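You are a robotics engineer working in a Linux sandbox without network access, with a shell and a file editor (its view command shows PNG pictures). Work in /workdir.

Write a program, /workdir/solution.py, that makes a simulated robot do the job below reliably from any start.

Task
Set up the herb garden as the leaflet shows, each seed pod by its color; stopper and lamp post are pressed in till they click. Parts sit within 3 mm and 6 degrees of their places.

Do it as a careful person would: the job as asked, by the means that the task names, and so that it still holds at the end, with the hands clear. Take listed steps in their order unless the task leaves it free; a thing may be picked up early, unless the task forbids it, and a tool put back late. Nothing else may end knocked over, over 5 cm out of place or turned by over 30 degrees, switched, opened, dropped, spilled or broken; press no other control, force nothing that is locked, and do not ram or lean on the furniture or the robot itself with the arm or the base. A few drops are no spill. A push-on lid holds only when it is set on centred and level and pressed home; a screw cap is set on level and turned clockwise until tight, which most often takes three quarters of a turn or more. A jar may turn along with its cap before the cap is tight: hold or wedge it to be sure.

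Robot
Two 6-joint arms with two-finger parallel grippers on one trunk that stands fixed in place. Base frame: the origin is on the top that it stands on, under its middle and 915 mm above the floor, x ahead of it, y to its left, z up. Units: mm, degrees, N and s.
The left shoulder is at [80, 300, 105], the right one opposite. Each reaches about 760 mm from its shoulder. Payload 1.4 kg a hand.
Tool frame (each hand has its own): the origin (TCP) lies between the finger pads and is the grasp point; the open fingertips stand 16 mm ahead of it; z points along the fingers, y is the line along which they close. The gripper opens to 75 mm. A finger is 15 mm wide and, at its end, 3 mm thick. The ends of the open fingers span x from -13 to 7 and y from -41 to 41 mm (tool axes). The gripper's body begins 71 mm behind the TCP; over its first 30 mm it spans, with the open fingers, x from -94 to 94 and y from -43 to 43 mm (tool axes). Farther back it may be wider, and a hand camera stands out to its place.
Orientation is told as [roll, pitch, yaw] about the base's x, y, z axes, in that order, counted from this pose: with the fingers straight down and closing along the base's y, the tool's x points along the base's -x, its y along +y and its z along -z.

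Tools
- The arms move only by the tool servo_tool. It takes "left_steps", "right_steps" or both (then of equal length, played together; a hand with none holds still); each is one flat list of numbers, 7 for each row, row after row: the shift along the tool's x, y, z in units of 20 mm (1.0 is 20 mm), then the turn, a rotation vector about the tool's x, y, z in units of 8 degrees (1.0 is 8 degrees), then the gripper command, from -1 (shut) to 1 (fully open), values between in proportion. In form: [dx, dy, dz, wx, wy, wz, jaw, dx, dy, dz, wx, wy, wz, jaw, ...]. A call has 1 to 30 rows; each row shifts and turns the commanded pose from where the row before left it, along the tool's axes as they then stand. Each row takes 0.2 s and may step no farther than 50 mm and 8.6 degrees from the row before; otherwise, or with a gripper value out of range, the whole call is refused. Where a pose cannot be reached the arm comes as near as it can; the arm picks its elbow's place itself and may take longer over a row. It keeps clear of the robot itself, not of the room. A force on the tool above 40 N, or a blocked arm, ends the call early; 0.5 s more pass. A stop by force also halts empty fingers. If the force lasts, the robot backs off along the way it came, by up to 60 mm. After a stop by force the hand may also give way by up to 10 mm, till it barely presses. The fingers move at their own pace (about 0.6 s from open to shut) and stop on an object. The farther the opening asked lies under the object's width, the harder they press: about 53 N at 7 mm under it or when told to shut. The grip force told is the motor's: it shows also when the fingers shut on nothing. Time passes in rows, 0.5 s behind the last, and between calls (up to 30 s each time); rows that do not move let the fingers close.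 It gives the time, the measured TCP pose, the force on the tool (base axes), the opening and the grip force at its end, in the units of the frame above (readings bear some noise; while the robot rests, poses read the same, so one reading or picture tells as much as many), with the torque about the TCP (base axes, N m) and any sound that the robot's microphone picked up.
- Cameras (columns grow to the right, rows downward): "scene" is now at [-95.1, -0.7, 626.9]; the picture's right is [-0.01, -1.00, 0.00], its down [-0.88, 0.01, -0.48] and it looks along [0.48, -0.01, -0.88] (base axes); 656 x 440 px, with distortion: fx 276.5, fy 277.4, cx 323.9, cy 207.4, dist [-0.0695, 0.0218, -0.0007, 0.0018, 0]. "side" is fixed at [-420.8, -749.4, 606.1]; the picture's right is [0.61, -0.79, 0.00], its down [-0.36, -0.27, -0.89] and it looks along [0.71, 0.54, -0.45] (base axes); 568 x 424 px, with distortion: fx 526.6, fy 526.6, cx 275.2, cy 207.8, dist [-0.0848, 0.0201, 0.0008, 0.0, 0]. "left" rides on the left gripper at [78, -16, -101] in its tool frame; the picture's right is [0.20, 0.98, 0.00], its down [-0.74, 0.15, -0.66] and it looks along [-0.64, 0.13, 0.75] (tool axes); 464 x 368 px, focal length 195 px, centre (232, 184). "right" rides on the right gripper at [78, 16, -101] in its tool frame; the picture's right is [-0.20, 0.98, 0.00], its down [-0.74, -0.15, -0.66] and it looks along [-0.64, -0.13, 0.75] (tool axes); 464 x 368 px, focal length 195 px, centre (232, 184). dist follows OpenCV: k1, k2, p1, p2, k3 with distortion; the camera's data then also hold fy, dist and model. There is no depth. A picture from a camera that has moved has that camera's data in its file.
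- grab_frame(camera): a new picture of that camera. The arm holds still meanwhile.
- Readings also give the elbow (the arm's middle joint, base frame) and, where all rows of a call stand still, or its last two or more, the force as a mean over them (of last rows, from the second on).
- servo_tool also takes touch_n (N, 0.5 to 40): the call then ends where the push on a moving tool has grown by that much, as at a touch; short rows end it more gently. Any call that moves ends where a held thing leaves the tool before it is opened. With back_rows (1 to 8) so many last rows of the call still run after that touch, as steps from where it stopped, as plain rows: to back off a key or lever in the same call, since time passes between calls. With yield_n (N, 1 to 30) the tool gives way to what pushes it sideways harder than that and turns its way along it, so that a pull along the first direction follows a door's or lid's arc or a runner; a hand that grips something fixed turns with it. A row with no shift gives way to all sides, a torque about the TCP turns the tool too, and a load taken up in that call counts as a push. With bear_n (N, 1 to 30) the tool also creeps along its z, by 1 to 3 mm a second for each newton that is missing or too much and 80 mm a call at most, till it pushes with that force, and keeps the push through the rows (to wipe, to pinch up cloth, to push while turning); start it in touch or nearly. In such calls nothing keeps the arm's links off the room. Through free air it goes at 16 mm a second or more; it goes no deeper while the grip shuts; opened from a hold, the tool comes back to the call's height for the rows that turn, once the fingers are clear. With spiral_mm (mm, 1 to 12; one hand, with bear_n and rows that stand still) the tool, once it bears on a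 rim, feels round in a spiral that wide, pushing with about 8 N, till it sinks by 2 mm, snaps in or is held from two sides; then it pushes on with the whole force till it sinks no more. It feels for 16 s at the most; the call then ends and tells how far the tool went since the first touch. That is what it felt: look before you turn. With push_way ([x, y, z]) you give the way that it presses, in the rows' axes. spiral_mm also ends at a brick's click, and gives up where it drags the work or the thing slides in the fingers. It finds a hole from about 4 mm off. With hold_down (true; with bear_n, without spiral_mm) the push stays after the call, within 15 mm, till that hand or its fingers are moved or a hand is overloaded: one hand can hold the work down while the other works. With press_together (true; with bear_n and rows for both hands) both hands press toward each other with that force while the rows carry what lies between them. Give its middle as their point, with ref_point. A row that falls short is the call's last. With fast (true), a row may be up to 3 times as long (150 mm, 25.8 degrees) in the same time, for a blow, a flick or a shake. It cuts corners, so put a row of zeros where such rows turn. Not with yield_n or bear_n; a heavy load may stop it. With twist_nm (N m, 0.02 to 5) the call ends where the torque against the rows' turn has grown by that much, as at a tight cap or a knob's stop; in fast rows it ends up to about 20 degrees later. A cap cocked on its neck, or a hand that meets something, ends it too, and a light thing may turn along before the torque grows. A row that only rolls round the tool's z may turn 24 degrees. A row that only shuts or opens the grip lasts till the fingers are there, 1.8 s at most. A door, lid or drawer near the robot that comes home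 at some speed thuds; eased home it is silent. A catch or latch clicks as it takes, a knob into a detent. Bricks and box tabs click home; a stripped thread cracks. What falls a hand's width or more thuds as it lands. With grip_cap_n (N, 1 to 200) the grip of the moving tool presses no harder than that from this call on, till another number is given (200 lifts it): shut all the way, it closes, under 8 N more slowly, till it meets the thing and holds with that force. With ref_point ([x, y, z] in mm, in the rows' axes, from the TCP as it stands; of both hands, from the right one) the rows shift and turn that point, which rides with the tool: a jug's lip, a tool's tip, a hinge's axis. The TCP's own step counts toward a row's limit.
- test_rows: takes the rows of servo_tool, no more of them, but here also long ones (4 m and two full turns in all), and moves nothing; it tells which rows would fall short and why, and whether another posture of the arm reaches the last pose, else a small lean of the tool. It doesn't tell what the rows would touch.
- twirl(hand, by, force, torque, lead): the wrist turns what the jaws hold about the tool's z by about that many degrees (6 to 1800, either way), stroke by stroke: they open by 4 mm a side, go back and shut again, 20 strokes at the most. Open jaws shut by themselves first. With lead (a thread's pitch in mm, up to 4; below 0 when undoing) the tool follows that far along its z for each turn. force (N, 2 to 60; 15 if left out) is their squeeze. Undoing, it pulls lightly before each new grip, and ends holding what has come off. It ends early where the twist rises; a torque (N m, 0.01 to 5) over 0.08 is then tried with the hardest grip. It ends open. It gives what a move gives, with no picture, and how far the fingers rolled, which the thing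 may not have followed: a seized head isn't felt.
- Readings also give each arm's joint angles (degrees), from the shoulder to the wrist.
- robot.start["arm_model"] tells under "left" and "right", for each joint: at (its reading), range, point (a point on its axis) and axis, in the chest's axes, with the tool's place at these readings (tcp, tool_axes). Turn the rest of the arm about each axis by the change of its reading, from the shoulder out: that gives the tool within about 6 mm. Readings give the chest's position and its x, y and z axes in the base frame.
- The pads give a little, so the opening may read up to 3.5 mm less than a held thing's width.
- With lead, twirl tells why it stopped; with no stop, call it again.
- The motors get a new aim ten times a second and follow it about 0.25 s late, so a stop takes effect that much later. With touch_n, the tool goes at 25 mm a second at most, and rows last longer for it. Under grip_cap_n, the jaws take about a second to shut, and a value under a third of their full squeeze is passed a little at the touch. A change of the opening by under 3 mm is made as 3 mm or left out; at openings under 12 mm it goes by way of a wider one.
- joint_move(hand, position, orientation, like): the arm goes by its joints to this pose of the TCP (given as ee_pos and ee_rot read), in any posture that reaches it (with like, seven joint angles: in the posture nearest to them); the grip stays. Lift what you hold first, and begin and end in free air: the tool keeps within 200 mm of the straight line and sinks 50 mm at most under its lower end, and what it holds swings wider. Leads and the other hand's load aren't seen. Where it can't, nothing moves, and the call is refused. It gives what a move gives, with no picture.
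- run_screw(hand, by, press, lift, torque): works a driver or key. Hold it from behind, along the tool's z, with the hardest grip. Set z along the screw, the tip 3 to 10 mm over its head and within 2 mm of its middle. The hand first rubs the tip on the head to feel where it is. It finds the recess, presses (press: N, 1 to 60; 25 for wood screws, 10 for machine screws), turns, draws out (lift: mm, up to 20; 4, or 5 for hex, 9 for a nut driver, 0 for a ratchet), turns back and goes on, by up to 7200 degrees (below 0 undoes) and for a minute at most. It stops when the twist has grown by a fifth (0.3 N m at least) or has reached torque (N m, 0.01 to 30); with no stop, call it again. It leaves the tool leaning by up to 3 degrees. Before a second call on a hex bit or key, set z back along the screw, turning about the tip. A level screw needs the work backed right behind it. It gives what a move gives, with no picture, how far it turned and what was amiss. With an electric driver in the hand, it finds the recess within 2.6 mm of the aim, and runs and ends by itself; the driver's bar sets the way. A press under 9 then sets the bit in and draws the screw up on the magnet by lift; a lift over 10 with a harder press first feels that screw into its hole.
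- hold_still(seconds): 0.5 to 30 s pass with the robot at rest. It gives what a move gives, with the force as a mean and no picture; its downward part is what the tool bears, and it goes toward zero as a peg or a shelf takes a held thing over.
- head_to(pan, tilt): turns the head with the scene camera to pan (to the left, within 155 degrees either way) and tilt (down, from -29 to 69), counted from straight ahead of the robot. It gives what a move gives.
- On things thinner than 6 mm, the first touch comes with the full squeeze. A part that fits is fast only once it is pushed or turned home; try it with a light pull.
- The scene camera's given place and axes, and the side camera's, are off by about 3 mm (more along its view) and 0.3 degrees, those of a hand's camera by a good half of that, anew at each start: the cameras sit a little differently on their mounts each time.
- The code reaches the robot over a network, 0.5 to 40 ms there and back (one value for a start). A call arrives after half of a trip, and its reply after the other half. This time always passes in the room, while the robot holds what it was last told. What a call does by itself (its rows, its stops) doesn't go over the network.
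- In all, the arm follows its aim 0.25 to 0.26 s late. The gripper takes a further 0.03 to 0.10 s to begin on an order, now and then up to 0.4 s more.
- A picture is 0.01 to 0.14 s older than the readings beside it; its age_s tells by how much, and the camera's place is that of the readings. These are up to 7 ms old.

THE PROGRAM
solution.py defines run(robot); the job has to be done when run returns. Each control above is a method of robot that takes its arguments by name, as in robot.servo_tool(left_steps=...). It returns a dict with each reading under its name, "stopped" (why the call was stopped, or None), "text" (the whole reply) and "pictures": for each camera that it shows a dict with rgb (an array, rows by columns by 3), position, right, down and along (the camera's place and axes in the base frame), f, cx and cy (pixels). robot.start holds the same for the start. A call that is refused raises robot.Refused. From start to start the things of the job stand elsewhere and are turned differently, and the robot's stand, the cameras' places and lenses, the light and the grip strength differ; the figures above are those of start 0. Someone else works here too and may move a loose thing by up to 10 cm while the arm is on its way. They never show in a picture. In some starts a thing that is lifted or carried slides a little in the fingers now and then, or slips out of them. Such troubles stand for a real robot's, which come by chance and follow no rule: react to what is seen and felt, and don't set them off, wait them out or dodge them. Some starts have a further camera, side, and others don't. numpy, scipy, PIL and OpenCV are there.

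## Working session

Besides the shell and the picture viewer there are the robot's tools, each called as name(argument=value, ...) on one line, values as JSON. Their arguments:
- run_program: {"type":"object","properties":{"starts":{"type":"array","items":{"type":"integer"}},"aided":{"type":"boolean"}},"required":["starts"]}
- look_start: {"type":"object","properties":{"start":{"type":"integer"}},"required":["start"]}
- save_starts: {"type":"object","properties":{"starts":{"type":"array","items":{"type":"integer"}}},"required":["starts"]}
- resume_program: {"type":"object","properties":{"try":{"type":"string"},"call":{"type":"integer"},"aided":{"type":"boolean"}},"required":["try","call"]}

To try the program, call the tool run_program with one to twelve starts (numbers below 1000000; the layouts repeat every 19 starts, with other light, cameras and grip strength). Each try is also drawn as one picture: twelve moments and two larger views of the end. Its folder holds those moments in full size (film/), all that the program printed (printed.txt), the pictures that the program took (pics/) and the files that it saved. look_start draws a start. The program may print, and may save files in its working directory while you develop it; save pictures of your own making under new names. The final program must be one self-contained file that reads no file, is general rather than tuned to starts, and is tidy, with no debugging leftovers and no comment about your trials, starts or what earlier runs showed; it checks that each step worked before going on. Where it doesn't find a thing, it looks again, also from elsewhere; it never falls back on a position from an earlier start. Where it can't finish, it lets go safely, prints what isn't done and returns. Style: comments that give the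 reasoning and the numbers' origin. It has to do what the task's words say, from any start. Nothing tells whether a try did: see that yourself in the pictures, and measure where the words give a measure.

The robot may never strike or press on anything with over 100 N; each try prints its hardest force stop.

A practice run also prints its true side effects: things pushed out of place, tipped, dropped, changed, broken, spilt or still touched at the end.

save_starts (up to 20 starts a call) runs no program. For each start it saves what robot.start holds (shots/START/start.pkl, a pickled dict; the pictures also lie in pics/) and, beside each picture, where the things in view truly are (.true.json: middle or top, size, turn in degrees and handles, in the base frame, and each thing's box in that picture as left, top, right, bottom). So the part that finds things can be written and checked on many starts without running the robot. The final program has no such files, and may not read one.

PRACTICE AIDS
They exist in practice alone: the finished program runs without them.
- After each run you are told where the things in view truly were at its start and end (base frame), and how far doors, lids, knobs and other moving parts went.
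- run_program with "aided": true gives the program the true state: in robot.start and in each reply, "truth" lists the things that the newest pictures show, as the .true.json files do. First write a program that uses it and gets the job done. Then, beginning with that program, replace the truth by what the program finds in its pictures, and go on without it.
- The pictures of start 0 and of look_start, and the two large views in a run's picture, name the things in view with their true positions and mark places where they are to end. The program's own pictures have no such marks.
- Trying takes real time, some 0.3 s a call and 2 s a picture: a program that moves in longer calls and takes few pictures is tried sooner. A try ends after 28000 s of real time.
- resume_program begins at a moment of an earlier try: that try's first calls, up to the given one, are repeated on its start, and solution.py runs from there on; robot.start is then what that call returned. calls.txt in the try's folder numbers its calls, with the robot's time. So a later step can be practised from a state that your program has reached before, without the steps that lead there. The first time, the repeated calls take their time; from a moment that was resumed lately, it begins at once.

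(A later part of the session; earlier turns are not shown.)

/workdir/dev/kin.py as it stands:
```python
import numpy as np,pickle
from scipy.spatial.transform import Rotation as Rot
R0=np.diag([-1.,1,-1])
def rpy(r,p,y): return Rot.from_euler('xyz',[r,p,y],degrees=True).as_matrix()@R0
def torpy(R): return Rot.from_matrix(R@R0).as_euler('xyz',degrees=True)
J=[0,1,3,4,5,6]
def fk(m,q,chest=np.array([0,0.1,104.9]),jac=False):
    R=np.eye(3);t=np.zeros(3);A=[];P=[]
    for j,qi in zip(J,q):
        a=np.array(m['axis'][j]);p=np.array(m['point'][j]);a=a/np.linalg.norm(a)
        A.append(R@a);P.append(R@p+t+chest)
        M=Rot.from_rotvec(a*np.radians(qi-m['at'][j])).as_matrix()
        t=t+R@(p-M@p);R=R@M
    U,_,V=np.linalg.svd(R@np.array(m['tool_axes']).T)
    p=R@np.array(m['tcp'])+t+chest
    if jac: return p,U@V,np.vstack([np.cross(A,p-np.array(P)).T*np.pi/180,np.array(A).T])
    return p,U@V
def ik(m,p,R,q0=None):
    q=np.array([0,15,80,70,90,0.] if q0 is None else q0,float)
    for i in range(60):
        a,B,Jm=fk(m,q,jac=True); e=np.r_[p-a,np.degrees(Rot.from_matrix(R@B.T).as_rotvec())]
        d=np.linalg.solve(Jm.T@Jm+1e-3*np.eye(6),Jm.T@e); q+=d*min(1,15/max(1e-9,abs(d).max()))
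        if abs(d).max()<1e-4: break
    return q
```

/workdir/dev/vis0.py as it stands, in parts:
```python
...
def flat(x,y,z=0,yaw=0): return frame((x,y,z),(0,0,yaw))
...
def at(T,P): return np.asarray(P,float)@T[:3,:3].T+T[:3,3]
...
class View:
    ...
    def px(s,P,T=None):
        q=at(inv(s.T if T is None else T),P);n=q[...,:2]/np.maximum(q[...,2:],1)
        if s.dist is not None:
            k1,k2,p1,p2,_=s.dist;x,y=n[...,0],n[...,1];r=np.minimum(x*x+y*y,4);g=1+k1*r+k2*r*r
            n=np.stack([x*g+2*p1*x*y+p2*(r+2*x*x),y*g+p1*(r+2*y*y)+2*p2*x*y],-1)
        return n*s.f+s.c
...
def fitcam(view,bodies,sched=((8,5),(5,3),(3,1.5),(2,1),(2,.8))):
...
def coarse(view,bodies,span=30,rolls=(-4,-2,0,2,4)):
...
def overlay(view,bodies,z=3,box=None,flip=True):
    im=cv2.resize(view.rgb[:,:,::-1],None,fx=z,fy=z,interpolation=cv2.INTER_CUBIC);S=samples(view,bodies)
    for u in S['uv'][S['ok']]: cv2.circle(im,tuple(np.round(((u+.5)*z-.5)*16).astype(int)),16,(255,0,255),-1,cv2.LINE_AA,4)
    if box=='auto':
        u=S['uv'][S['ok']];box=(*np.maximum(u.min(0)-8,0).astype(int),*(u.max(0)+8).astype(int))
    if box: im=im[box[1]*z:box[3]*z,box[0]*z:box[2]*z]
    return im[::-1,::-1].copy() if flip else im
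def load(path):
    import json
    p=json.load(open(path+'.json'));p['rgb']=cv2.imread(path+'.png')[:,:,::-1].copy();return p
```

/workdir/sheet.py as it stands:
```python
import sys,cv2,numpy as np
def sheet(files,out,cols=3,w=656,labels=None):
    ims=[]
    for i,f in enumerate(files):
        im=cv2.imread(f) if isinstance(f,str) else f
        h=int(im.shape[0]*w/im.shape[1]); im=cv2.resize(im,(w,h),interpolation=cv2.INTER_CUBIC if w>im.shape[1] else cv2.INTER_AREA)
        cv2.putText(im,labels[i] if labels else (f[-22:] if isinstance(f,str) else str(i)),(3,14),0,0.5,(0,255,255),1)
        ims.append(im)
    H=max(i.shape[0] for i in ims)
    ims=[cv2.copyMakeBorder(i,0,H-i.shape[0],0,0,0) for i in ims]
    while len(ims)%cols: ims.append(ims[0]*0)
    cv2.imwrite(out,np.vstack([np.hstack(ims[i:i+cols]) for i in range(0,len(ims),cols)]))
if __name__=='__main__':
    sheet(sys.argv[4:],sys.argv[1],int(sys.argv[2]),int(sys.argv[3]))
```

run_program(starts=[0])

```text
start 0: the program ran to its end; ended at 98 s after 136 calls; force stops 1, the hardest at 40 N; side effects: none; picture: runs/006_start0/film.png
truly, at the start (base frame, mm): herb garden tank middle [320.0, 60.0, 38.0], turned -88.0 degrees; water pump middle [352.0, 261.0, 32.0], turned -96.0 degrees; pod deck middle [248.0, 371.0, 21.0], turned -96.0 degrees; basil seed pod middle [262.0, -426.0, 33.0], turned -87.0 degrees; clear dome middle [319.0, -303.0, 23.0], turned -87.0 degrees; chili seed pod middle [268.0, -546.0, 33.0], turned -87.0 degrees; clear dome middle [322.0, -363.0, 23.0], turned -87.0 degrees; dill seed pod middle [256.0, -307.0, 33.0], turned -87.0 degrees; clear dome middle [325.0, -423.0, 23.0], turned -87.0 degrees; thyme seed pod middle [259.0, -366.0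, 33.0], turned -87.0 degrees; clear dome middle [328.0, -483.0, 23.0], turned -87.0 degrees; mint seed pod middle [265.0, -486.0, 33.0], turned -87.0 degrees; clear dome middle [331.0, -543.0, 23.0], turned -87.0 degrees; orange dipstick middle [366.0, 400.0, 42.0], turned -96.0 degrees; grow lamp hood middle [432.0, -418.0, 26.0], turned -87.0 degrees; teal filler stopper middle [359.0, 335.0, 21.0], turned -96.0 degrees
truly, at the end (base frame, mm): herb garden tank middle [320.0, 60.0, 38.0], turned -88.0 degrees; water pump middle [352.0, 261.0, 32.0], turned -96.0 degrees; pod deck middle [248.0, 371.0, 21.0], turned -96.0 degrees; basil seed pod middle [262.0, -426.0, 33.0], turned -87.0 degrees; clear dome middle [319.0, -303.0, 23.0], turned -87.0 degrees; chili seed pod middle [268.0, -546.0, 33.0], turned -87.0 degrees; clear dome middle [322.0, -363.0, 23.0], turned -87.0 degrees; dill seed pod middle [256.0, -307.0, 33.0], turned -87.0 degrees; clear dome middle [325.0, -423.0, 23.0], turned -87.0 degrees; thyme seed pod middle [259.0, -366.0, 33.0], turned -87.0 degrees; clear dome middle [328.0, -483.0, 23.0], turned -87.0 degrees; mint seed pod middle [265.0, -486.0, 33.0], turned -87.0 degrees; clear dome middle [331.0, -543.0, 23.0], turned -87.0 degrees; orange dipstick middle [366.0, 400.0, 42.0], turned -96.0 degrees; grow lamp hood middle [432.0, -418.0, 26.0], turned -87.0 degrees; teal filler stopper middle [359.0, 335.0, 21.0], turned -96.0 degrees
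RESET [350.  60.  60.] stopped in row 2 (left hand): the force on the tool passed its limit at 40 N (the readings are from after the stop); the commanded pose is now the measured one
width 0.0 37.1
width 74.9 0.1
SKIP left [280. 120. 200.] [0, -20, 60] [ 42.4   7.2  78.5  98.8 109.5 103.1]
SKIP right [300.  40. 150.] [0, -5, 0] [51.6 41.2 41.7 94.  93.9 51.5]
SKIP right [330.  60. 110.] [0, 0, 0] [ 48.9  63.3  10.6 105.9  90.   48.9]
SKIP right [330. 100. 110.] [0, 0, 20] [ 53.1  67.8   4.5 105.5  89.9  33.3]
SKIP right [370.  60. 110.] [0, -10, 0] [47.9 62.7 10.7 99.7 97.4 47.5]
width 74.9 0.1
width 38.2 0.1
width 0.0 41.1
width 74.9 0.1
```

```bash
cd /workdir; python3 - <<'E'
import pickle,cv2,numpy as np
from sheet import sheet
L=[l for l in pickle.load(open('runs/006_start0/log.pkl','rb')) if l['kind']=='pic']
print(len(L))
for i,l in enumerate(L): print(i,l['hand'][0],l.get(l['hand']+'_ee_pos'),l.get(l['hand']+'_ee_rot'),end=' | ')
ims=[list(l['pictures'].values())[0]['rgb'][::-1,::-1,::-1].copy() for l in L]
sheet([ims[i] for i in (53,54,55,56,57,27)],'v/a.png',3,620,labels=['53','54','55','56','57','27'])
E
```

```text
65
0 l [337.1, 296.9, 151.9] [-0.6, -0.5, 0.3] | 1 l [290.3, 348.3, 150.9] [-0.6, 0.8, 1.1] | 2 l [252.9, 368.2, 149.3] [-0.5, 0.2, 0.8] | 3 l [248.0, 329.2, 99.7] [-1.1, 1.2, -18.7] | 4 l [244.2, 396.6, 99.2] [-0.3, 1.0, 23.5] | 5 l [259.8, 368.3, 73.7] [-0.3, -0.2, 1.6] | 6 l [309.3, 338.3, 73.6] [-0.3, -0.8, -0.9] | 7 l [324.9, 299.6, 78.9] [-0.5, -18.0, -0.7] | 8 l [351.0, 263.0, 88.7] [-0.3, -2.3, -0.4] | 9 l [375.9, 289.8, 90.7] [0.0, -0.7, 0.8] | 10 l [374.2, 335.8, 72.8] [0.1, -0.1, 1.1] | 11 l [338.5, 334.2, 70.4] [0.5, -28.5, 0.1] | 12 l [368.1, 298.5, 82.8] [-0.3, -43.0, -0.9] | 13 l [360.9, 281.4, 93.7] [0.9, -35.4, -38.6] | 14 l [350.3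, 269.2, 108.0] [-0.8, -29.7, 33.4] | 15 l [306.7, 343.1, 101.2] [0.2, -21.8, 46.1] | 16 l [311.2, 387.9, 96.0] [0.5, -19.0, 22.2] | 17 l [314.4, 397.8, 98.8] [0.2, -37.7, 20.5] | 18 l [312.3, 433.7, 130.8] [1.1, -31.0, 1.5] | 19 l [312.7, 442.2, 196.6] [1.6, -39.7, 8.0] | 20 l [317.8, 444.9, 266.9] [1.2, -38.1, 8.9] | 21 l [371.7, 438.7, 268.7] [-0.4, -35.0, 9.4] | 22 l [403.6, 447.2, 264.2] [-0.6, -36.2, 14.2] | 23 l [304.9, 354.9, 263.9] [0.6, -36.5, 0.7] | 24 l [298.1, 151.4, 196.6] [-0.3, -19.7, -1.4] | 25 l [304.2, 66.0, 147.8] [0.3, -6.1, -0.4] | 26 l [327.0, 65.8, 109.5] [1.5, 0.1, 0.7] | 27 l [346.4, 63.0, 71.1] [0.9, 0.0, 0.3] | 28 l [350.5, 60.2, 99.0] [-0.1, -3.7, 0.0] | 29 l [387.4, 56.8, 100.7] [-0.9, -5.4, 0.8] | 30 l [410.9, 60.7, 99.7] [0.1, -17.5, 0.6] | 31 l [401.7, 98.6, 105.3] [0.3, -18.7, -37.8] | 32 l [254.8, 51.6, 128.6] [-0.9, -9.9, -2.2] | 33 r [296.8, -421.3, 147.4] [0.7, -1.1, 1.5] | 34 r [329.0, -419.3, 147.4] [0.0, -0.7, 0.3] | 35 r [364.4, -418.5, 130.7] [0.6, 0.6, 0.5] | 36 r [327.9, -417.1, 91.8] [1.2, 2.4, -0.6] | 37 r [300.5, -333.9, 95.1] [0.6, 1.1, 1.2] | 38 r [300.1, -507.4, 94.1] [-0.5, -0.8, -1.4] | 39 r [270.3, -421.4, 83.7] [0.8, 1.1, 0.9] | 40 r [255.3, -420.1, 88.7] [0.2, -32.7, -1.4] | 41 r [234.2, -427.8, 88.8] [-1.3, -35.3, -0.4] | 42 r [336.7, -419.2, 86.2] [0.7, -29.7, 1.0] | 43 r [365.2, -420.9, 68.9] [0.3, -2.2, 0.4] | 44 r [410.6, -423.8, 81.4] [-0.8, -5.8, 0.6] | 45 r [444.7, -422.4, 82.1] [-0.6, -9.4, 0.2] | 46 r [472.6, -422.5, 84.2] [0.1, -16.3, 0.1] | 47 r [431.0, -417.0, 76.0] [0.6, -26.0, -1.1] | 48 r [440.6, -401.1, 92.2] [1.0, -25.4, -48.6] | 49 r [460.6, -400.6, 82.5] [0.8, -24.9, -68.5] | 50 r [440.6, -420.7, 92.6] [-1.0, -24.8, 48.3] | 51 r [332.2, -396.0, 108.4] [0.6, -20.7, 31.7] | 52 r [284.8, -246.8, 164.5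] [0.6, -15.2, 31.9] | 53 r [252.2, -125.7, 197.9] [1.3, -43.4, 76.8] | 54 r [246.9, -86.6, 225.7] [0.0, -49.0, 80.7] | 55 r [247.6, -85.7, 225.2] [0.9, -48.9, 79.5] | 56 r [247.6, -85.6, 225.4] [0.8, -49.0, 79.5] | 57 r [247.7, -85.6, 225.5] [0.8, -49.0, 79.5] | 58 r [247.7, -85.6, 225.5] [0.8, -49.0, 79.5] | 59 r [333.0, 16.7, 110.1] [0.4, -1.5, -18.8] | 60 r [397.5, 57.4, 111.7] [1.1, -18.8, -2.1] | 61 r [401.0, -0.7, 194.0] [0.1, -38.5, -0.5] | 62 r [401.3, -1.1, 190.7] [-0.3, -38.5, -0.2] | 63 r [401.1, -1.0, 191.0] [-0.6, -38.8, -0.1] | 64 s None None | 
```

View /workdir/v/a.png

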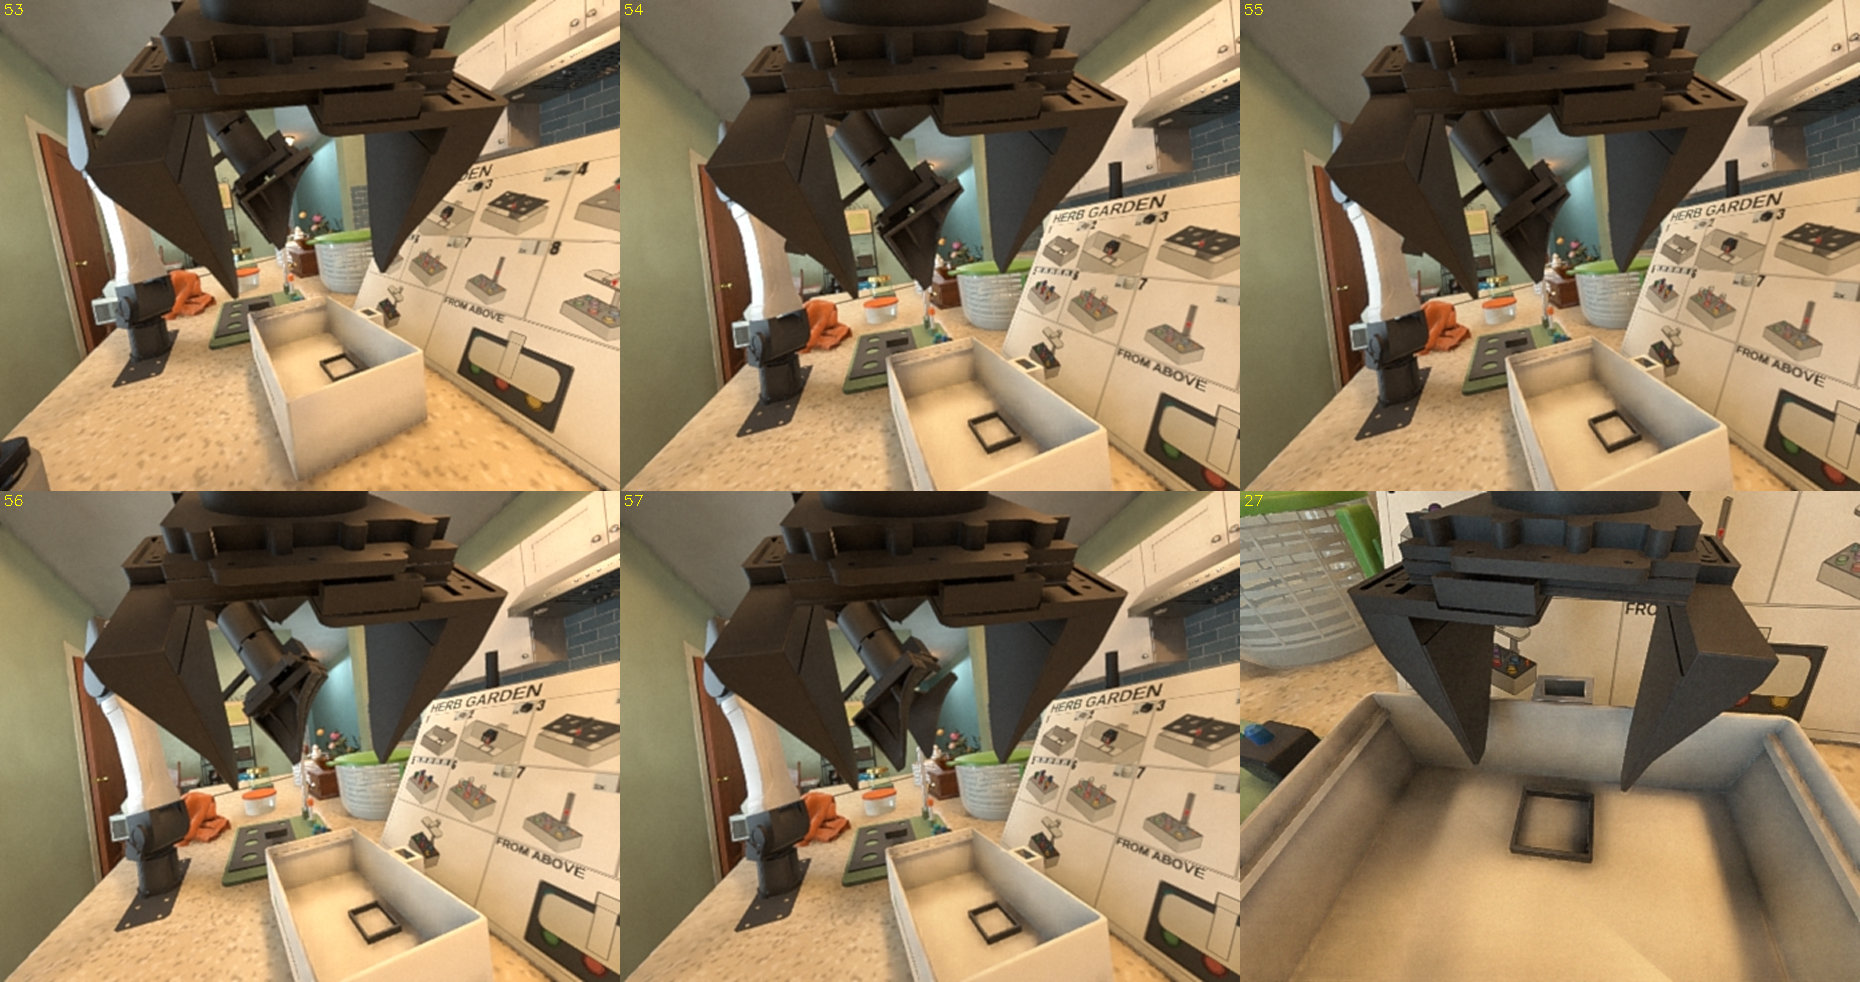

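```bash
cd /workdir; cat > dev/gv.py <<'E'
import sys; sys.path[:0]=['/workdir','/workdir/dev']
import pickle,cv2,numpy as np
from vis0 import *
from kin import rpy,torpy
from sheet import sheet
np.set_printoptions(precision=1,suppress=True,linewidth=170)
def logs(run): return [l for l in pickle.load(open('/workdir/runs/%s/log.pkl'%run,'rb')) if l['kind']=='pic']
def pic(l): return list(l['pictures'].values())[0]
def tool(l,h):
    T=np.eye(4);T[:3,:3]=rpy(*l[h+'_ee_rot']);T[:3,3]=l[h+'_ee_pos'];return T
def ortho(v,T,xr,yr,z=4,grid=10,gain=1):
    """picture resampled on the plane z=0 of frame T; x right, y up"""
    xs=np.arange(xr[0],xr[1],1/z);ys=np.arange(yr[1],yr[0],-1/z)
    P=np.stack(np.broadcast_arrays(xs[None],ys[:,None],0.),-1);uv=v.px(at(T,P)).astype(np.float32)
    im=cv2.remap(v.rgb[:,:,::-1],uv[...,0],uv[...,1],cv2.INTER_CUBIC)
    im=np.clip(255*(im/255.)**(1/gain),0,255).astype(np.uint8)
    for x in range(int(np.ceil(xr[0]/grid))*grid,xr[1],grid):
        for y in range(int(np.ceil(yr[0]/grid))*grid,yr[1],grid):
            cv2.circle(im,(int((x-xr[0])*z),int((yr[1]-y)*z)),1,(255,255,0),-1)
            if x%(2*grid)==0: cv2.putText(im,str(x),(int((x-xr[0])*z)-8,im.shape[0]-3),0,.4,(0,255,255))
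            if y%(2*grid)==0: cv2.putText(im,str(y),(1,int((yr[1]-y)*z)+4),0,.4,(0,255,255))
    return im
def axes(o,x,y):
    T=np.eye(4);T[:3,0]=x;T[:3,1]=y;T[:3,2]=np.cross(x,y);T[:3,3]=o;return T
E
python3 - <<'E'
import sys; sys.path[:0]=['/workdir/dev']
from gv import *
L=logs('006_start0');ims=[]
for i,y in ((55,0),(54,-38),(53,-38)):
    v=View(pic(L[i]));T=tool(L[i],'left')
    ims.append(ortho(v,T@axes([0,y,0],[1,0,0],[0,0,-1]),(-130,110),(-40,200),gain=2))
sheet(ims[:2],'v/a.png',2,900)
E
```

```text
(no output)
```

View /workdir/v/a.png

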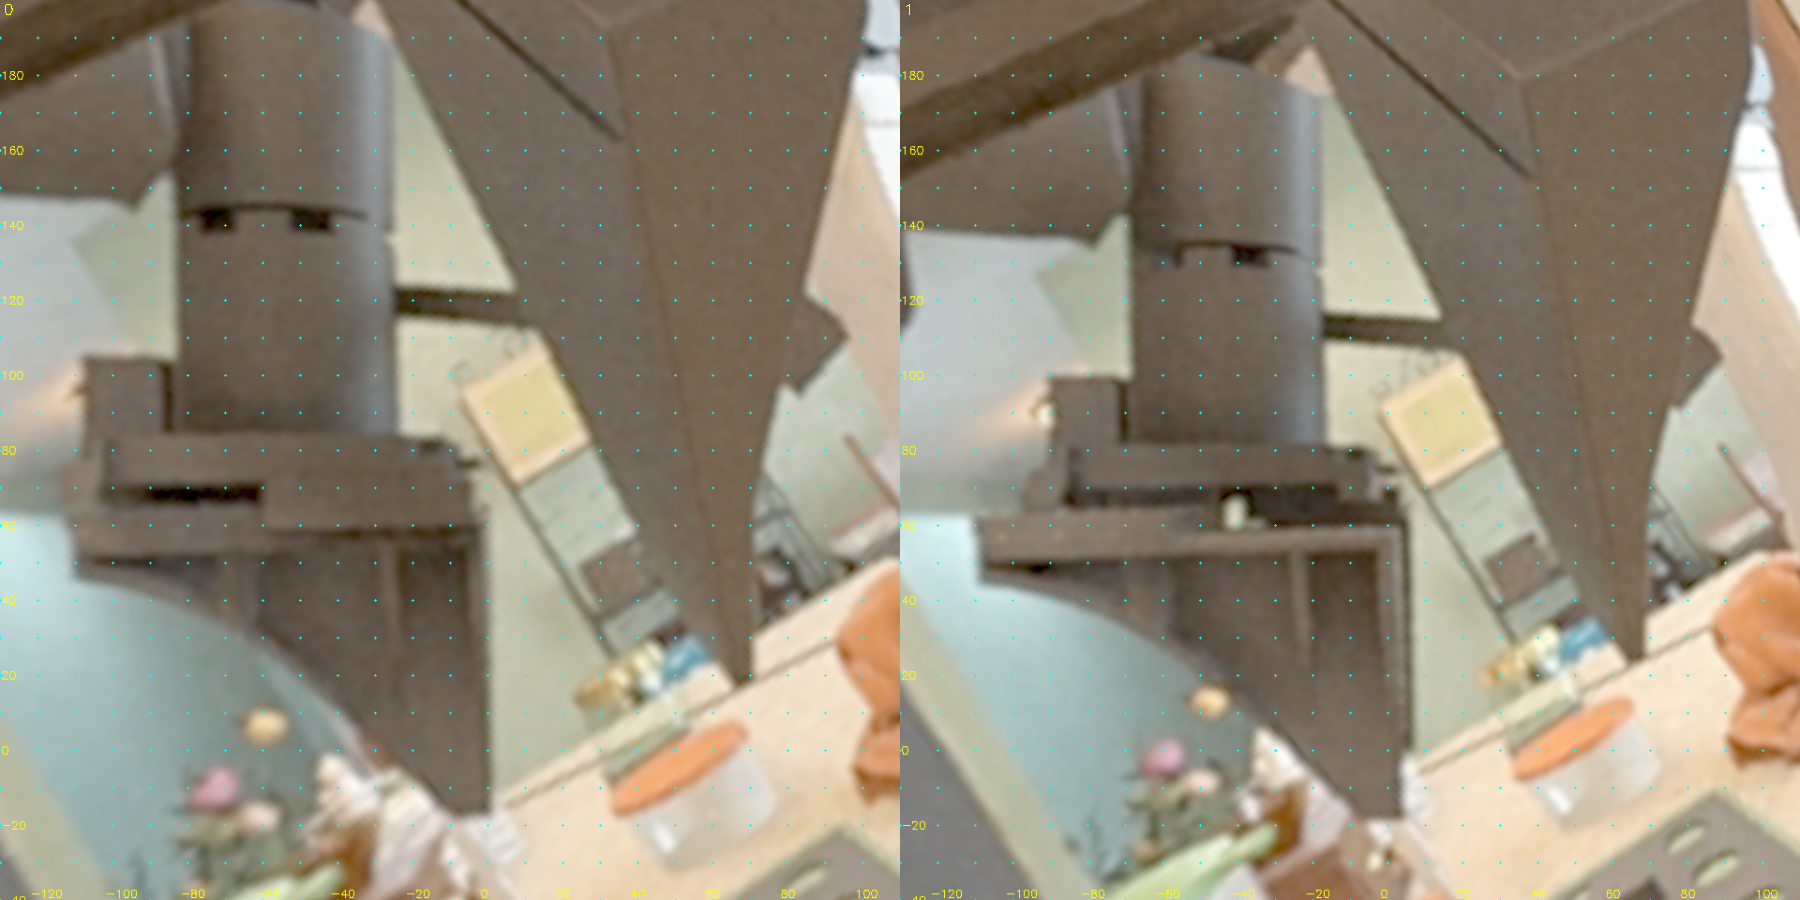

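```bash
cd /workdir; python3 - <<'E'
import sys; sys.path[:0]=['/workdir/dev']
from gv import *
L=logs('006_start0')
for i,h in ((0,'left'),(5,'left'),(33,'right'),(40,'right')):
    v=View(pic(L[i]));M=inv(tool(L[i],h))@v.T;print(np.round(M[:3],3).tolist())
v=View(pic(L[0]));v.T=inv(tool(L[0],'left'))@v.T
for n,(a,b) in dict(tipR=(578,449),outR=(805,255),inR=(688,240),tipL=(352,408),outL=(162,150),inL=(253,190),R2=(672,143),R3=(736,140),kinkL=(325,365),kinkR=(622,405)).items():
    uv=[463.5-a/2,367.5-b/2];d=v.ray([uv])[0];o=v.T[:3,3];print(n,o+d*(7-o[0])/d[0])
ims=[pic(l)['rgb'][::-1,::-1,::-1].copy() for l in L]
def crop(i,P,r=55):
    v=View(pic(L[i]));u=v.px(np.array(P,float));x,y=int(np.clip(u[0],r,464-r)),int(np.clip(u[1],r,368-r))
    return v.rgb[y-r:y+r,x-r:x+r][::-1,::-1,::-1].copy()
C=[(10,[359,335,21]),(11,[359,335,21]),(12,[352,261,32]),(9,[352,261,32]),(17,[366,400,42]),(16,[372,455,30]),(21,[372,455,200]),(30,[395,60,70]),(41,[262,-426,33]),(42,[325,-423,23]),(46,[470,-416,30]),(49,[470,-416,30])]
sheet([crop(*c) for c in C],'v/a.png',4,440,labels=[str(c[0]) for c in C])
E
```

```text
[[0.203, -0.74, -0.642, 78.197], [0.979, 0.153, 0.133, -15.847], [0.0, -0.655, 0.755, -101.226]]
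[[0.199, -0.739, -0.644, 77.396], [0.98, 0.15, 0.131, -15.463], [-0.0, -0.657, 0.754, -100.791]]
[[-0.205, -0.739, -0.642, 77.828], [0.979, -0.155, -0.135, 16.607], [0.001, -0.656, 0.755, -99.317]]
[[-0.203, -0.736, -0.646, 78.845], [0.979, -0.153, -0.133, 15.919], [-0.001, -0.659, 0.752, -99.285]]
tipR [  7.  -40.   14.8]
outR [  7.  -62.6 -62.3]
inR [  7.  -42.8 -62.8]
tipL [ 7.  40.1 14.2]
outL [  7.   61.6 -70.4]
inL [  7.   44.2 -63.9]
R2 [  7.  -34.1 -78.4]
R3 [  7.  -42.8 -79.4]
kinkL [ 7.  44.  -8.3]
kinkR [  7.  -46.2 -12.2]
```

View /workdir/v/a.png

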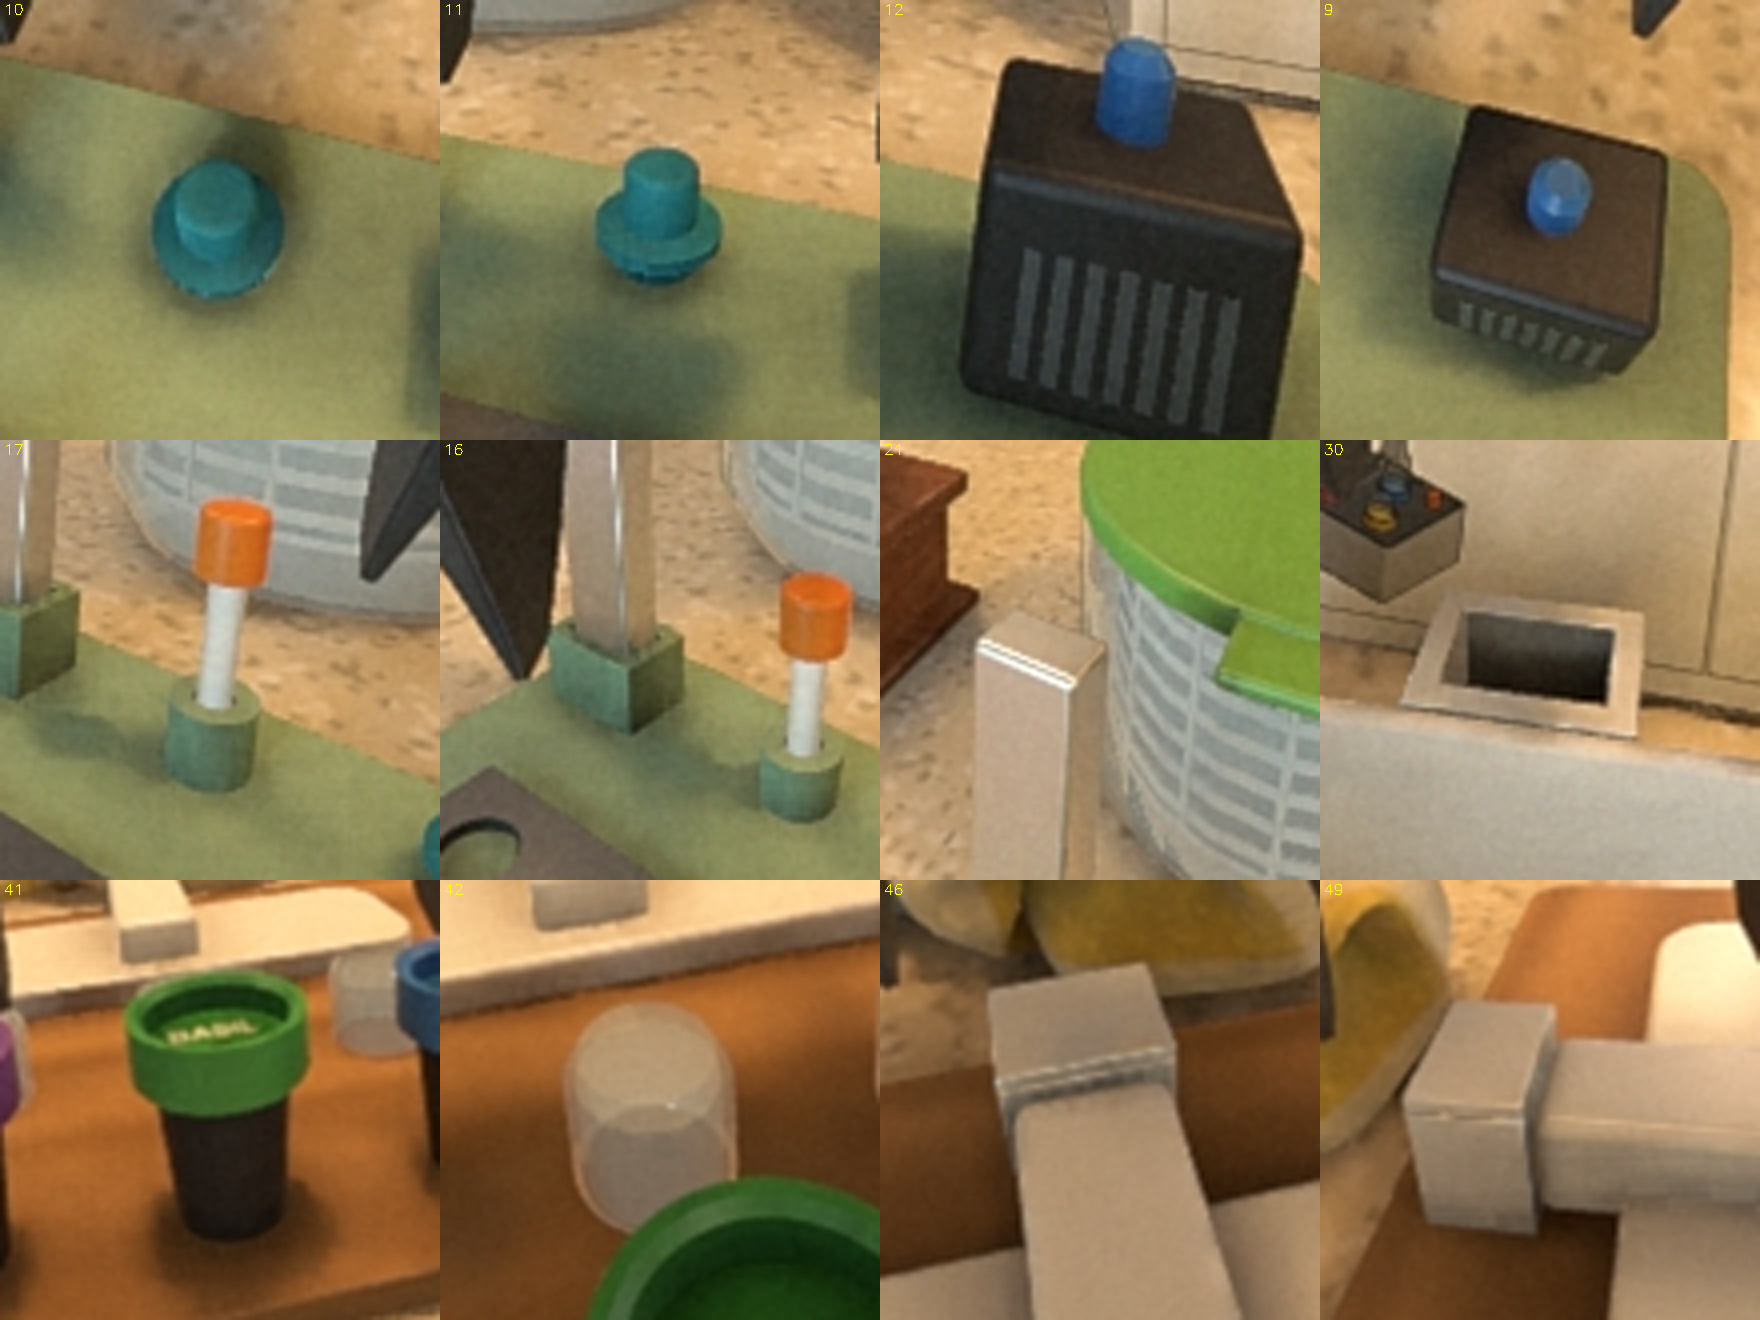

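```bash
cd /workdir; python3 - <<'E'
import sys; sys.path[:0]=['/workdir/dev']
from gv import *
L4=[l for l in pickle.load(open('runs/004_start0/log.pkl','rb'))]
v=View(pic(L4[15]));L=logs('006_start0');v2=View(pic(L[64]))
A=axes([0,0,0],[0,-1,0],[1,0,0])
ims=[ortho(v,flat(248,371,12,-6)@A,(-160,160),(-100,170),z=3),ortho(v,flat(307.5,59.6,76,2)@A,(-140,140),(-100,136),z=3),ortho(v,flat(307.5,59.6,8,2)@A,(-140,140),(-100,136),z=3),ortho(v2,flat(262,-426,9,3)@A,(-180,180),(-50,280),z=3)]
sheet(ims,'v/a.png',2,800)
E
```

```text
(no output)
```

View /workdir/v/a.png

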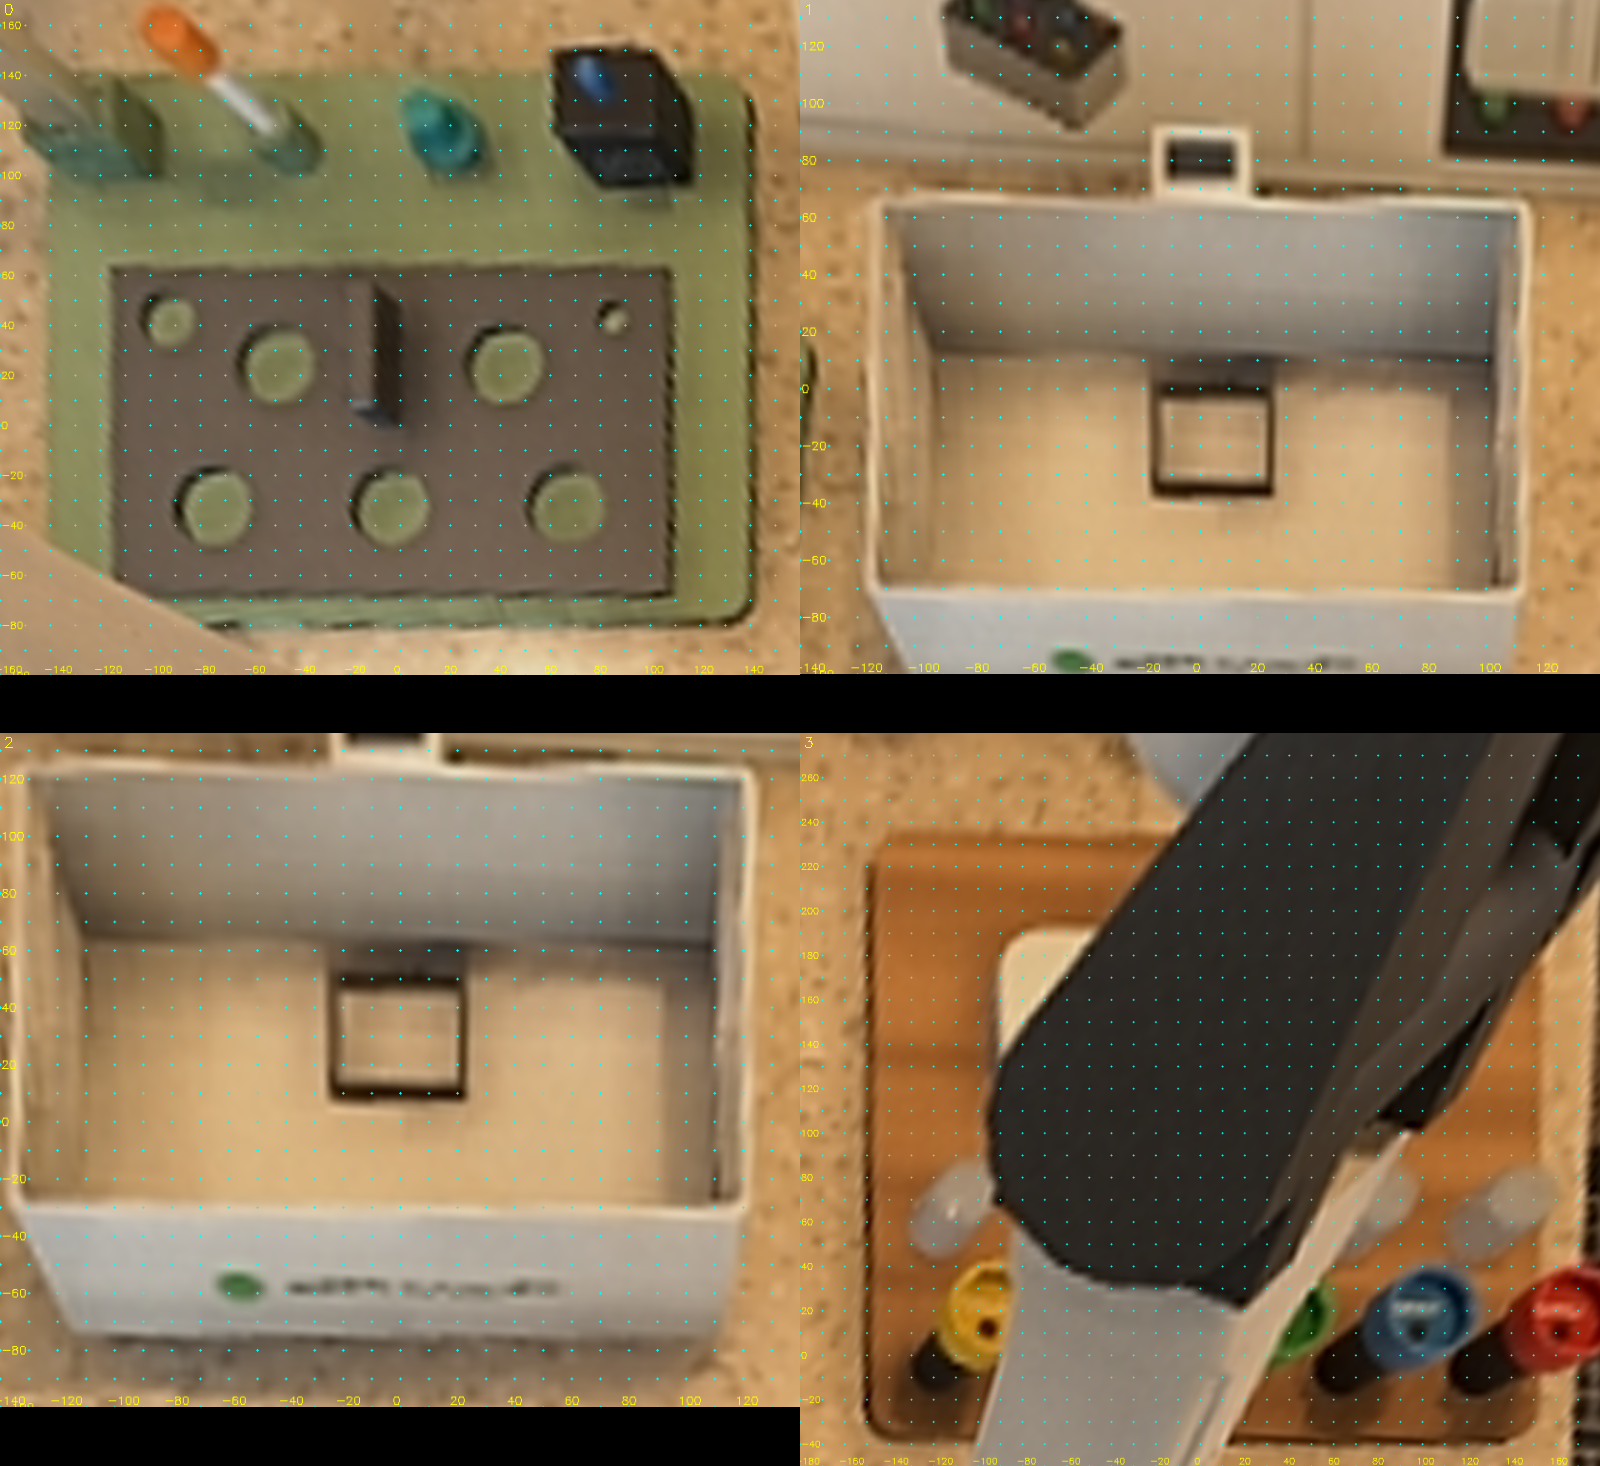

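```bash
cd /workdir; cat > dev/calib.py <<'E'
from gv import *
import json,glob,os
from scipy.spatial import ConvexHull
def grip_mask(v,h,w):
    s=1 if h=='left' else -1
    M=np.eye(4);M[:3,:3]=np.array([[.202*s,.979,0],[-.739,.153*s,-.656],[-.643,.133*s,.755]]).T;M[:3,3]=(78,-16*s,-101)
    m=np.zeros(v.rgb.shape[:2],np.uint8)
    F=np.array([(7,0,16),(-3,0,16),(-98,0,-50),(-98,0,-65),(7,0,-70),(7,3,16),(-3,3,16),(7,26,-62),(7,26,-72),(-98,26,-55)],float)+(0,w/2,0)
    B=np.array([(x,y,z) for x in (-98,7) for y in (-48,48) for z in (-55 if x<0 else -62,-140)],float)
    for P in (F,F*[1,-1,1],B): cv2.fillConvexPoly(m,cv2.convexHull(v.px(P,M).round().astype(np.int32)),1)
    return cv2.dilate(m,np.ones((9,9)))>0
P0=dict(tx=307.5,ty=59.6,tyaw=2.,tA=70.,tB=115.,tR=4.,tW=3.,tbev=1.,cx=33.,ca=18.,cb=21.,cw=3.,cz=9.,fz=3.,sx=82.5,sa=12.5,sb=18.5,sz=76.,ha=7.5,hb=13.,
 dx=248.,dy=371.,dyaw=-6.,dA=65.,dB=110.,dT=3.,f1=-31.,f2=71.,b1=26.,b2=46.,hr=15.5,s1=44.,s2=90.,sr=11.,d1=44.,d2=-90.,dr=6.,fx=26.,fa=24.,fb=5.,fbev=1.5,
 mx=32.,my=0.,mA=110.,mB=143.,mR=12.,mZ=9.,px=115.,py=-99.,pa=17.,pb=20.,ph=35.,pbev=2.,nr=5.,nbev=1.5,nx=0.,
 kx=114.,ky=-24.,kr=13.5,kz0=8.,kz1=11.,kn=7.5,kp=10.,kH=24.,ix=114.,iy=41.,ir=8.5,iz=49.,irod=4.,ihr=9.,ihz=16.,
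 ox=115.,oy=106.,oa=7.,ob=12.,oH=200.,obev=1.,oha=12.,ohb=17.,ohz=20.,
 bx=262.,by=-426.,byaw=3.,bmx=100.,bmy=0.,bA=135.,bB=152.,bR=15.,bZ=9.,gr=19.,gz=34.,gi=15.5,gf=41.,g0=11.,g1=15.,gH=47.,gbev=.3,pitch=60.,
 ex=63.,er=15.,eH=28.,ebev=5.,lx=111.5,ly=0.,la=38.,lb=100.,lR=15.,lz=10.,lbev=2.,ax0=30.,ab=12.,az=26.,abev=1.5,kka=10.5,kkb=15.5,kkz=34.,kkx=106.5)
class NS:
    def __init__(s,d): s.__dict__.update(d)
def world(d,N=None):
    p=NS(d);B=Block
    tank=[B(0,0,p.tA,p.tB,0,76,p.tR,p.tbev,use='ts',solid=False,step=8,n=[28,17,0,8]),B(0,0,p.tA-p.tW,p.tB-p.tW,3,76,0,p.tbev,hole=True,use='t',n=[28,17,0,8]),
      B(p.cx,0,p.ca+p.cw,p.cb+p.cw,p.fz,p.cz,use='tb',solid=False,shade=-1,n=[12,10,0,0]),B(p.cx,0,p.ca,p.cb,p.fz,p.cz,hole=True,use='tb',shade=0,n=[10,9,0,0]),
      B(p.sx,0,p.sa,p.sb,0,p.sz,use='ts',solid=False,n=[10,7,0,8]),B(p.sx,0,p.ha,p.hb,20,p.sz,hole=True,use='T',shade=1,n=[9,5,0,0])]
    tank+=[B(s*68.5,0,1.5,115,0,76,use='',step=50) for s in (1,-1)]+[B(0,s*113.5,70,1.5,0,76,use='',step=50) for s in (1,-1)]
    D=flat(p.dx,p.dy,9,p.dyaw)
    hs=[(p.f1,p.f2,p.hr),(p.f1,0,p.hr),(p.f1,-p.f2,p.hr),(p.b1,p.b2,p.hr),(p.b1,-p.b2,p.hr),(p.s1,p.s2,p.sr),(p.d1,p.d2,p.dr)]
    deck=[B(0,0,p.dA,p.dB,0,p.dT,use='tb',n=[36,22,0,0])]+[B(x,y,r,r,0,p.dT,r,hole=True,use='tb',n=[0,0,7,0]) for x,y,r in hs]+[B(p.fx,0,p.fa,p.fb,p.dT,23,p.fbev,p.fbev,use='ts',n=[2,12,0,5])]
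    mat=[B(p.mx,p.my,p.mA,p.mB,-9,p.mZ-9,p.mR,use='t',n=[30,24,3,0])]
    pump=[B(0,0,p.pa,p.pb,0,p.ph,p.pbev,p.pbev,n=[12,10,0,10],shade=-1),B(p.nx,0,p.nr,p.nr,p.ph,46,p.nr,p.nbev,n=[0,0,4,4])]
    stop=[B(0,0,p.kr,p.kr,p.kz0,p.kz1,p.kr,.3,use='tb',n=[0,0,8,0]),B(0,0,p.kn,p.kn,p.kz1,p.kH,p.kn,1,use='ts',n=[0,0,5,5]),B(0,0,p.kp,p.kp,0,p.kz0,p.kp,1,use='bs',n=[0,0,6,3])]
    dip=[B(0,0,p.ir,p.ir,p.iz,66,p.ir,1,n=[0,0,6,6]),B(0,0,p.irod,p.irod,0,p.iz,p.irod,use='s',n=[0,0,2,16]),B(0,0,p.ihr,p.ihr,0,p.ihz,p.ihr,n=[0,0,5,5])]
    post=[B(0,0,p.oa,p.ob,0,p.oH,p.obev,p.obev,use='ts',n=[8,5,0,40]),B(0,0,p.oha,p.ohb,0,p.ohz,n=[10,8,0,6])]
    W=flat(p.bx,p.by,9,p.byaw)
    board=[B(p.bmx,p.bmy,p.bA,p.bB,-9,p.bZ-9,p.bR,use='t',n=[30,28,3,0])]
    pod=[B(0,0,p.gr,p.gr,p.gz,p.gH,p.gr,p.gbev,n=[0,0,10,4]),B(0,0,p.gi,p.gi,p.gf,p.gH,p.gi,hole=True,use='T',n=[0,0,8,0]),B(0,0,p.g1,p.g1,0,p.gz,p.g1,.5,p.g1-p.g0,use='bs',n=[0,0,6,10],shade=-1)]
    dome=[B(0,0,p.er,p.er,0,p.eH,p.er,p.ebev,use='t',n=[0,0,8,0]),B(0,0,p.er,p.er,0,p.eH-p.ebev,p.er,use='bs',n=[0,0,8,7])]
    x1=p.kkx-p.kka
    hood=[B(p.la,0,p.la,p.lb,0,p.lz,p.lR,p.lbev,use='tb',n=[30,8,5,0]),B((p.ax0+x1)/2,0,(x1-p.ax0)/2,p.ab,p.lz,p.az,p.abev,p.abev,use='ts',n=[6,18,0,4]),B(p.kkx,0,p.kka,p.kkb,0,p.kkz,n=[9,6,0,10])]
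    return dict(tank=[(flat(p.tx,p.ty,0,p.tyaw),tank)],
      mat=[(D,deck),(D,mat),(D@flat(p.px,p.py),pump),(D@flat(p.kx,p.ky),stop),(D@flat(p.ix,p.iy),dip),(D@flat(p.ox,p.oy),post)],
      board=[(W,board),(W@flat(p.lx,p.ly),hood)]+[(W@flat(0,k*p.pitch),pod) for k in range(-2,3)]+[(W@flat(p.ex,k*p.pitch),dome) for k in range(-2,3)])
def getviews():
    V=[]
    L=logs('006_start0')
    for i,l in enumerate(L):
        h=l['hand']
        if h=='scene' or 54<i<59 or i>60: continue
        v=View(pic(l));v.mask=grip_mask(v,h,l[h+'_width']);v.h=h;v.name='6_%d'%i;v.l=l
        v.grp=['mat'] if i<24 else ['board'] if 33<=i<=52 else ['tank'];V.append(v)
    for f in sorted(glob.glob('/workdir/runs/005_start0/pics/*left.png'))[1:-5]:
        v=View(load(f[:-4]));v.mask=grip_mask(v,'left',75);v.h='left';v.name='5_'+f[-12:-9];v.grp=['tank'];V.append(v)
    return V
def bod(W,v): return sum([W[g] for g in v.grp],[])
E
python3 - <<'E'
import sys; sys.path[:0]=['/workdir/dev']
from calib import *
V=getviews();W=world(P0);D={v.name:v for v in V};ims=[]
for n in ('6_1','6_17','6_25','6_29','6_34','6_45'):
    v=D[n];b=bod(W,v);coarse(v,b);q=fitcam(v,b);print(n,q,six(inv(v.told)@v.T))
    im=overlay(v,b,2);m=cv2.resize(v.mask.astype(np.uint8),None,fx=2,fy=2)[::-1,::-1].copy();cv2.drawContours(im,cv2.findContours(m,1,2)[0],-1,(0,255,255),1);ims.append(im[200:])
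sheet(ims,'v/a.png',2,928)
E
```

```text
6_1 0.7447183098591549 [ 5.3  3.7  3.2  0.8 -1.8  1.7]
6_17 0.5889724310776943 [ 2.  -4.2 -0.8 -0.  -0.8  2. ]
6_25 0.7793427230046949 [-0.3 -1.8  1.9 -1.6 -0.5  2.1]
6_29 0.7942857142857143 [ 1.6 -4.9 -1.3 -2.4 -1.7  1.9]
6_34 0.712082262210797 [-4.2  4.4  0.6  0.4  2.3 -2. ]
6_45 0.643979057591623 [ 5.7  2.9  0.2  0.9 -0.4 -3.1]
```

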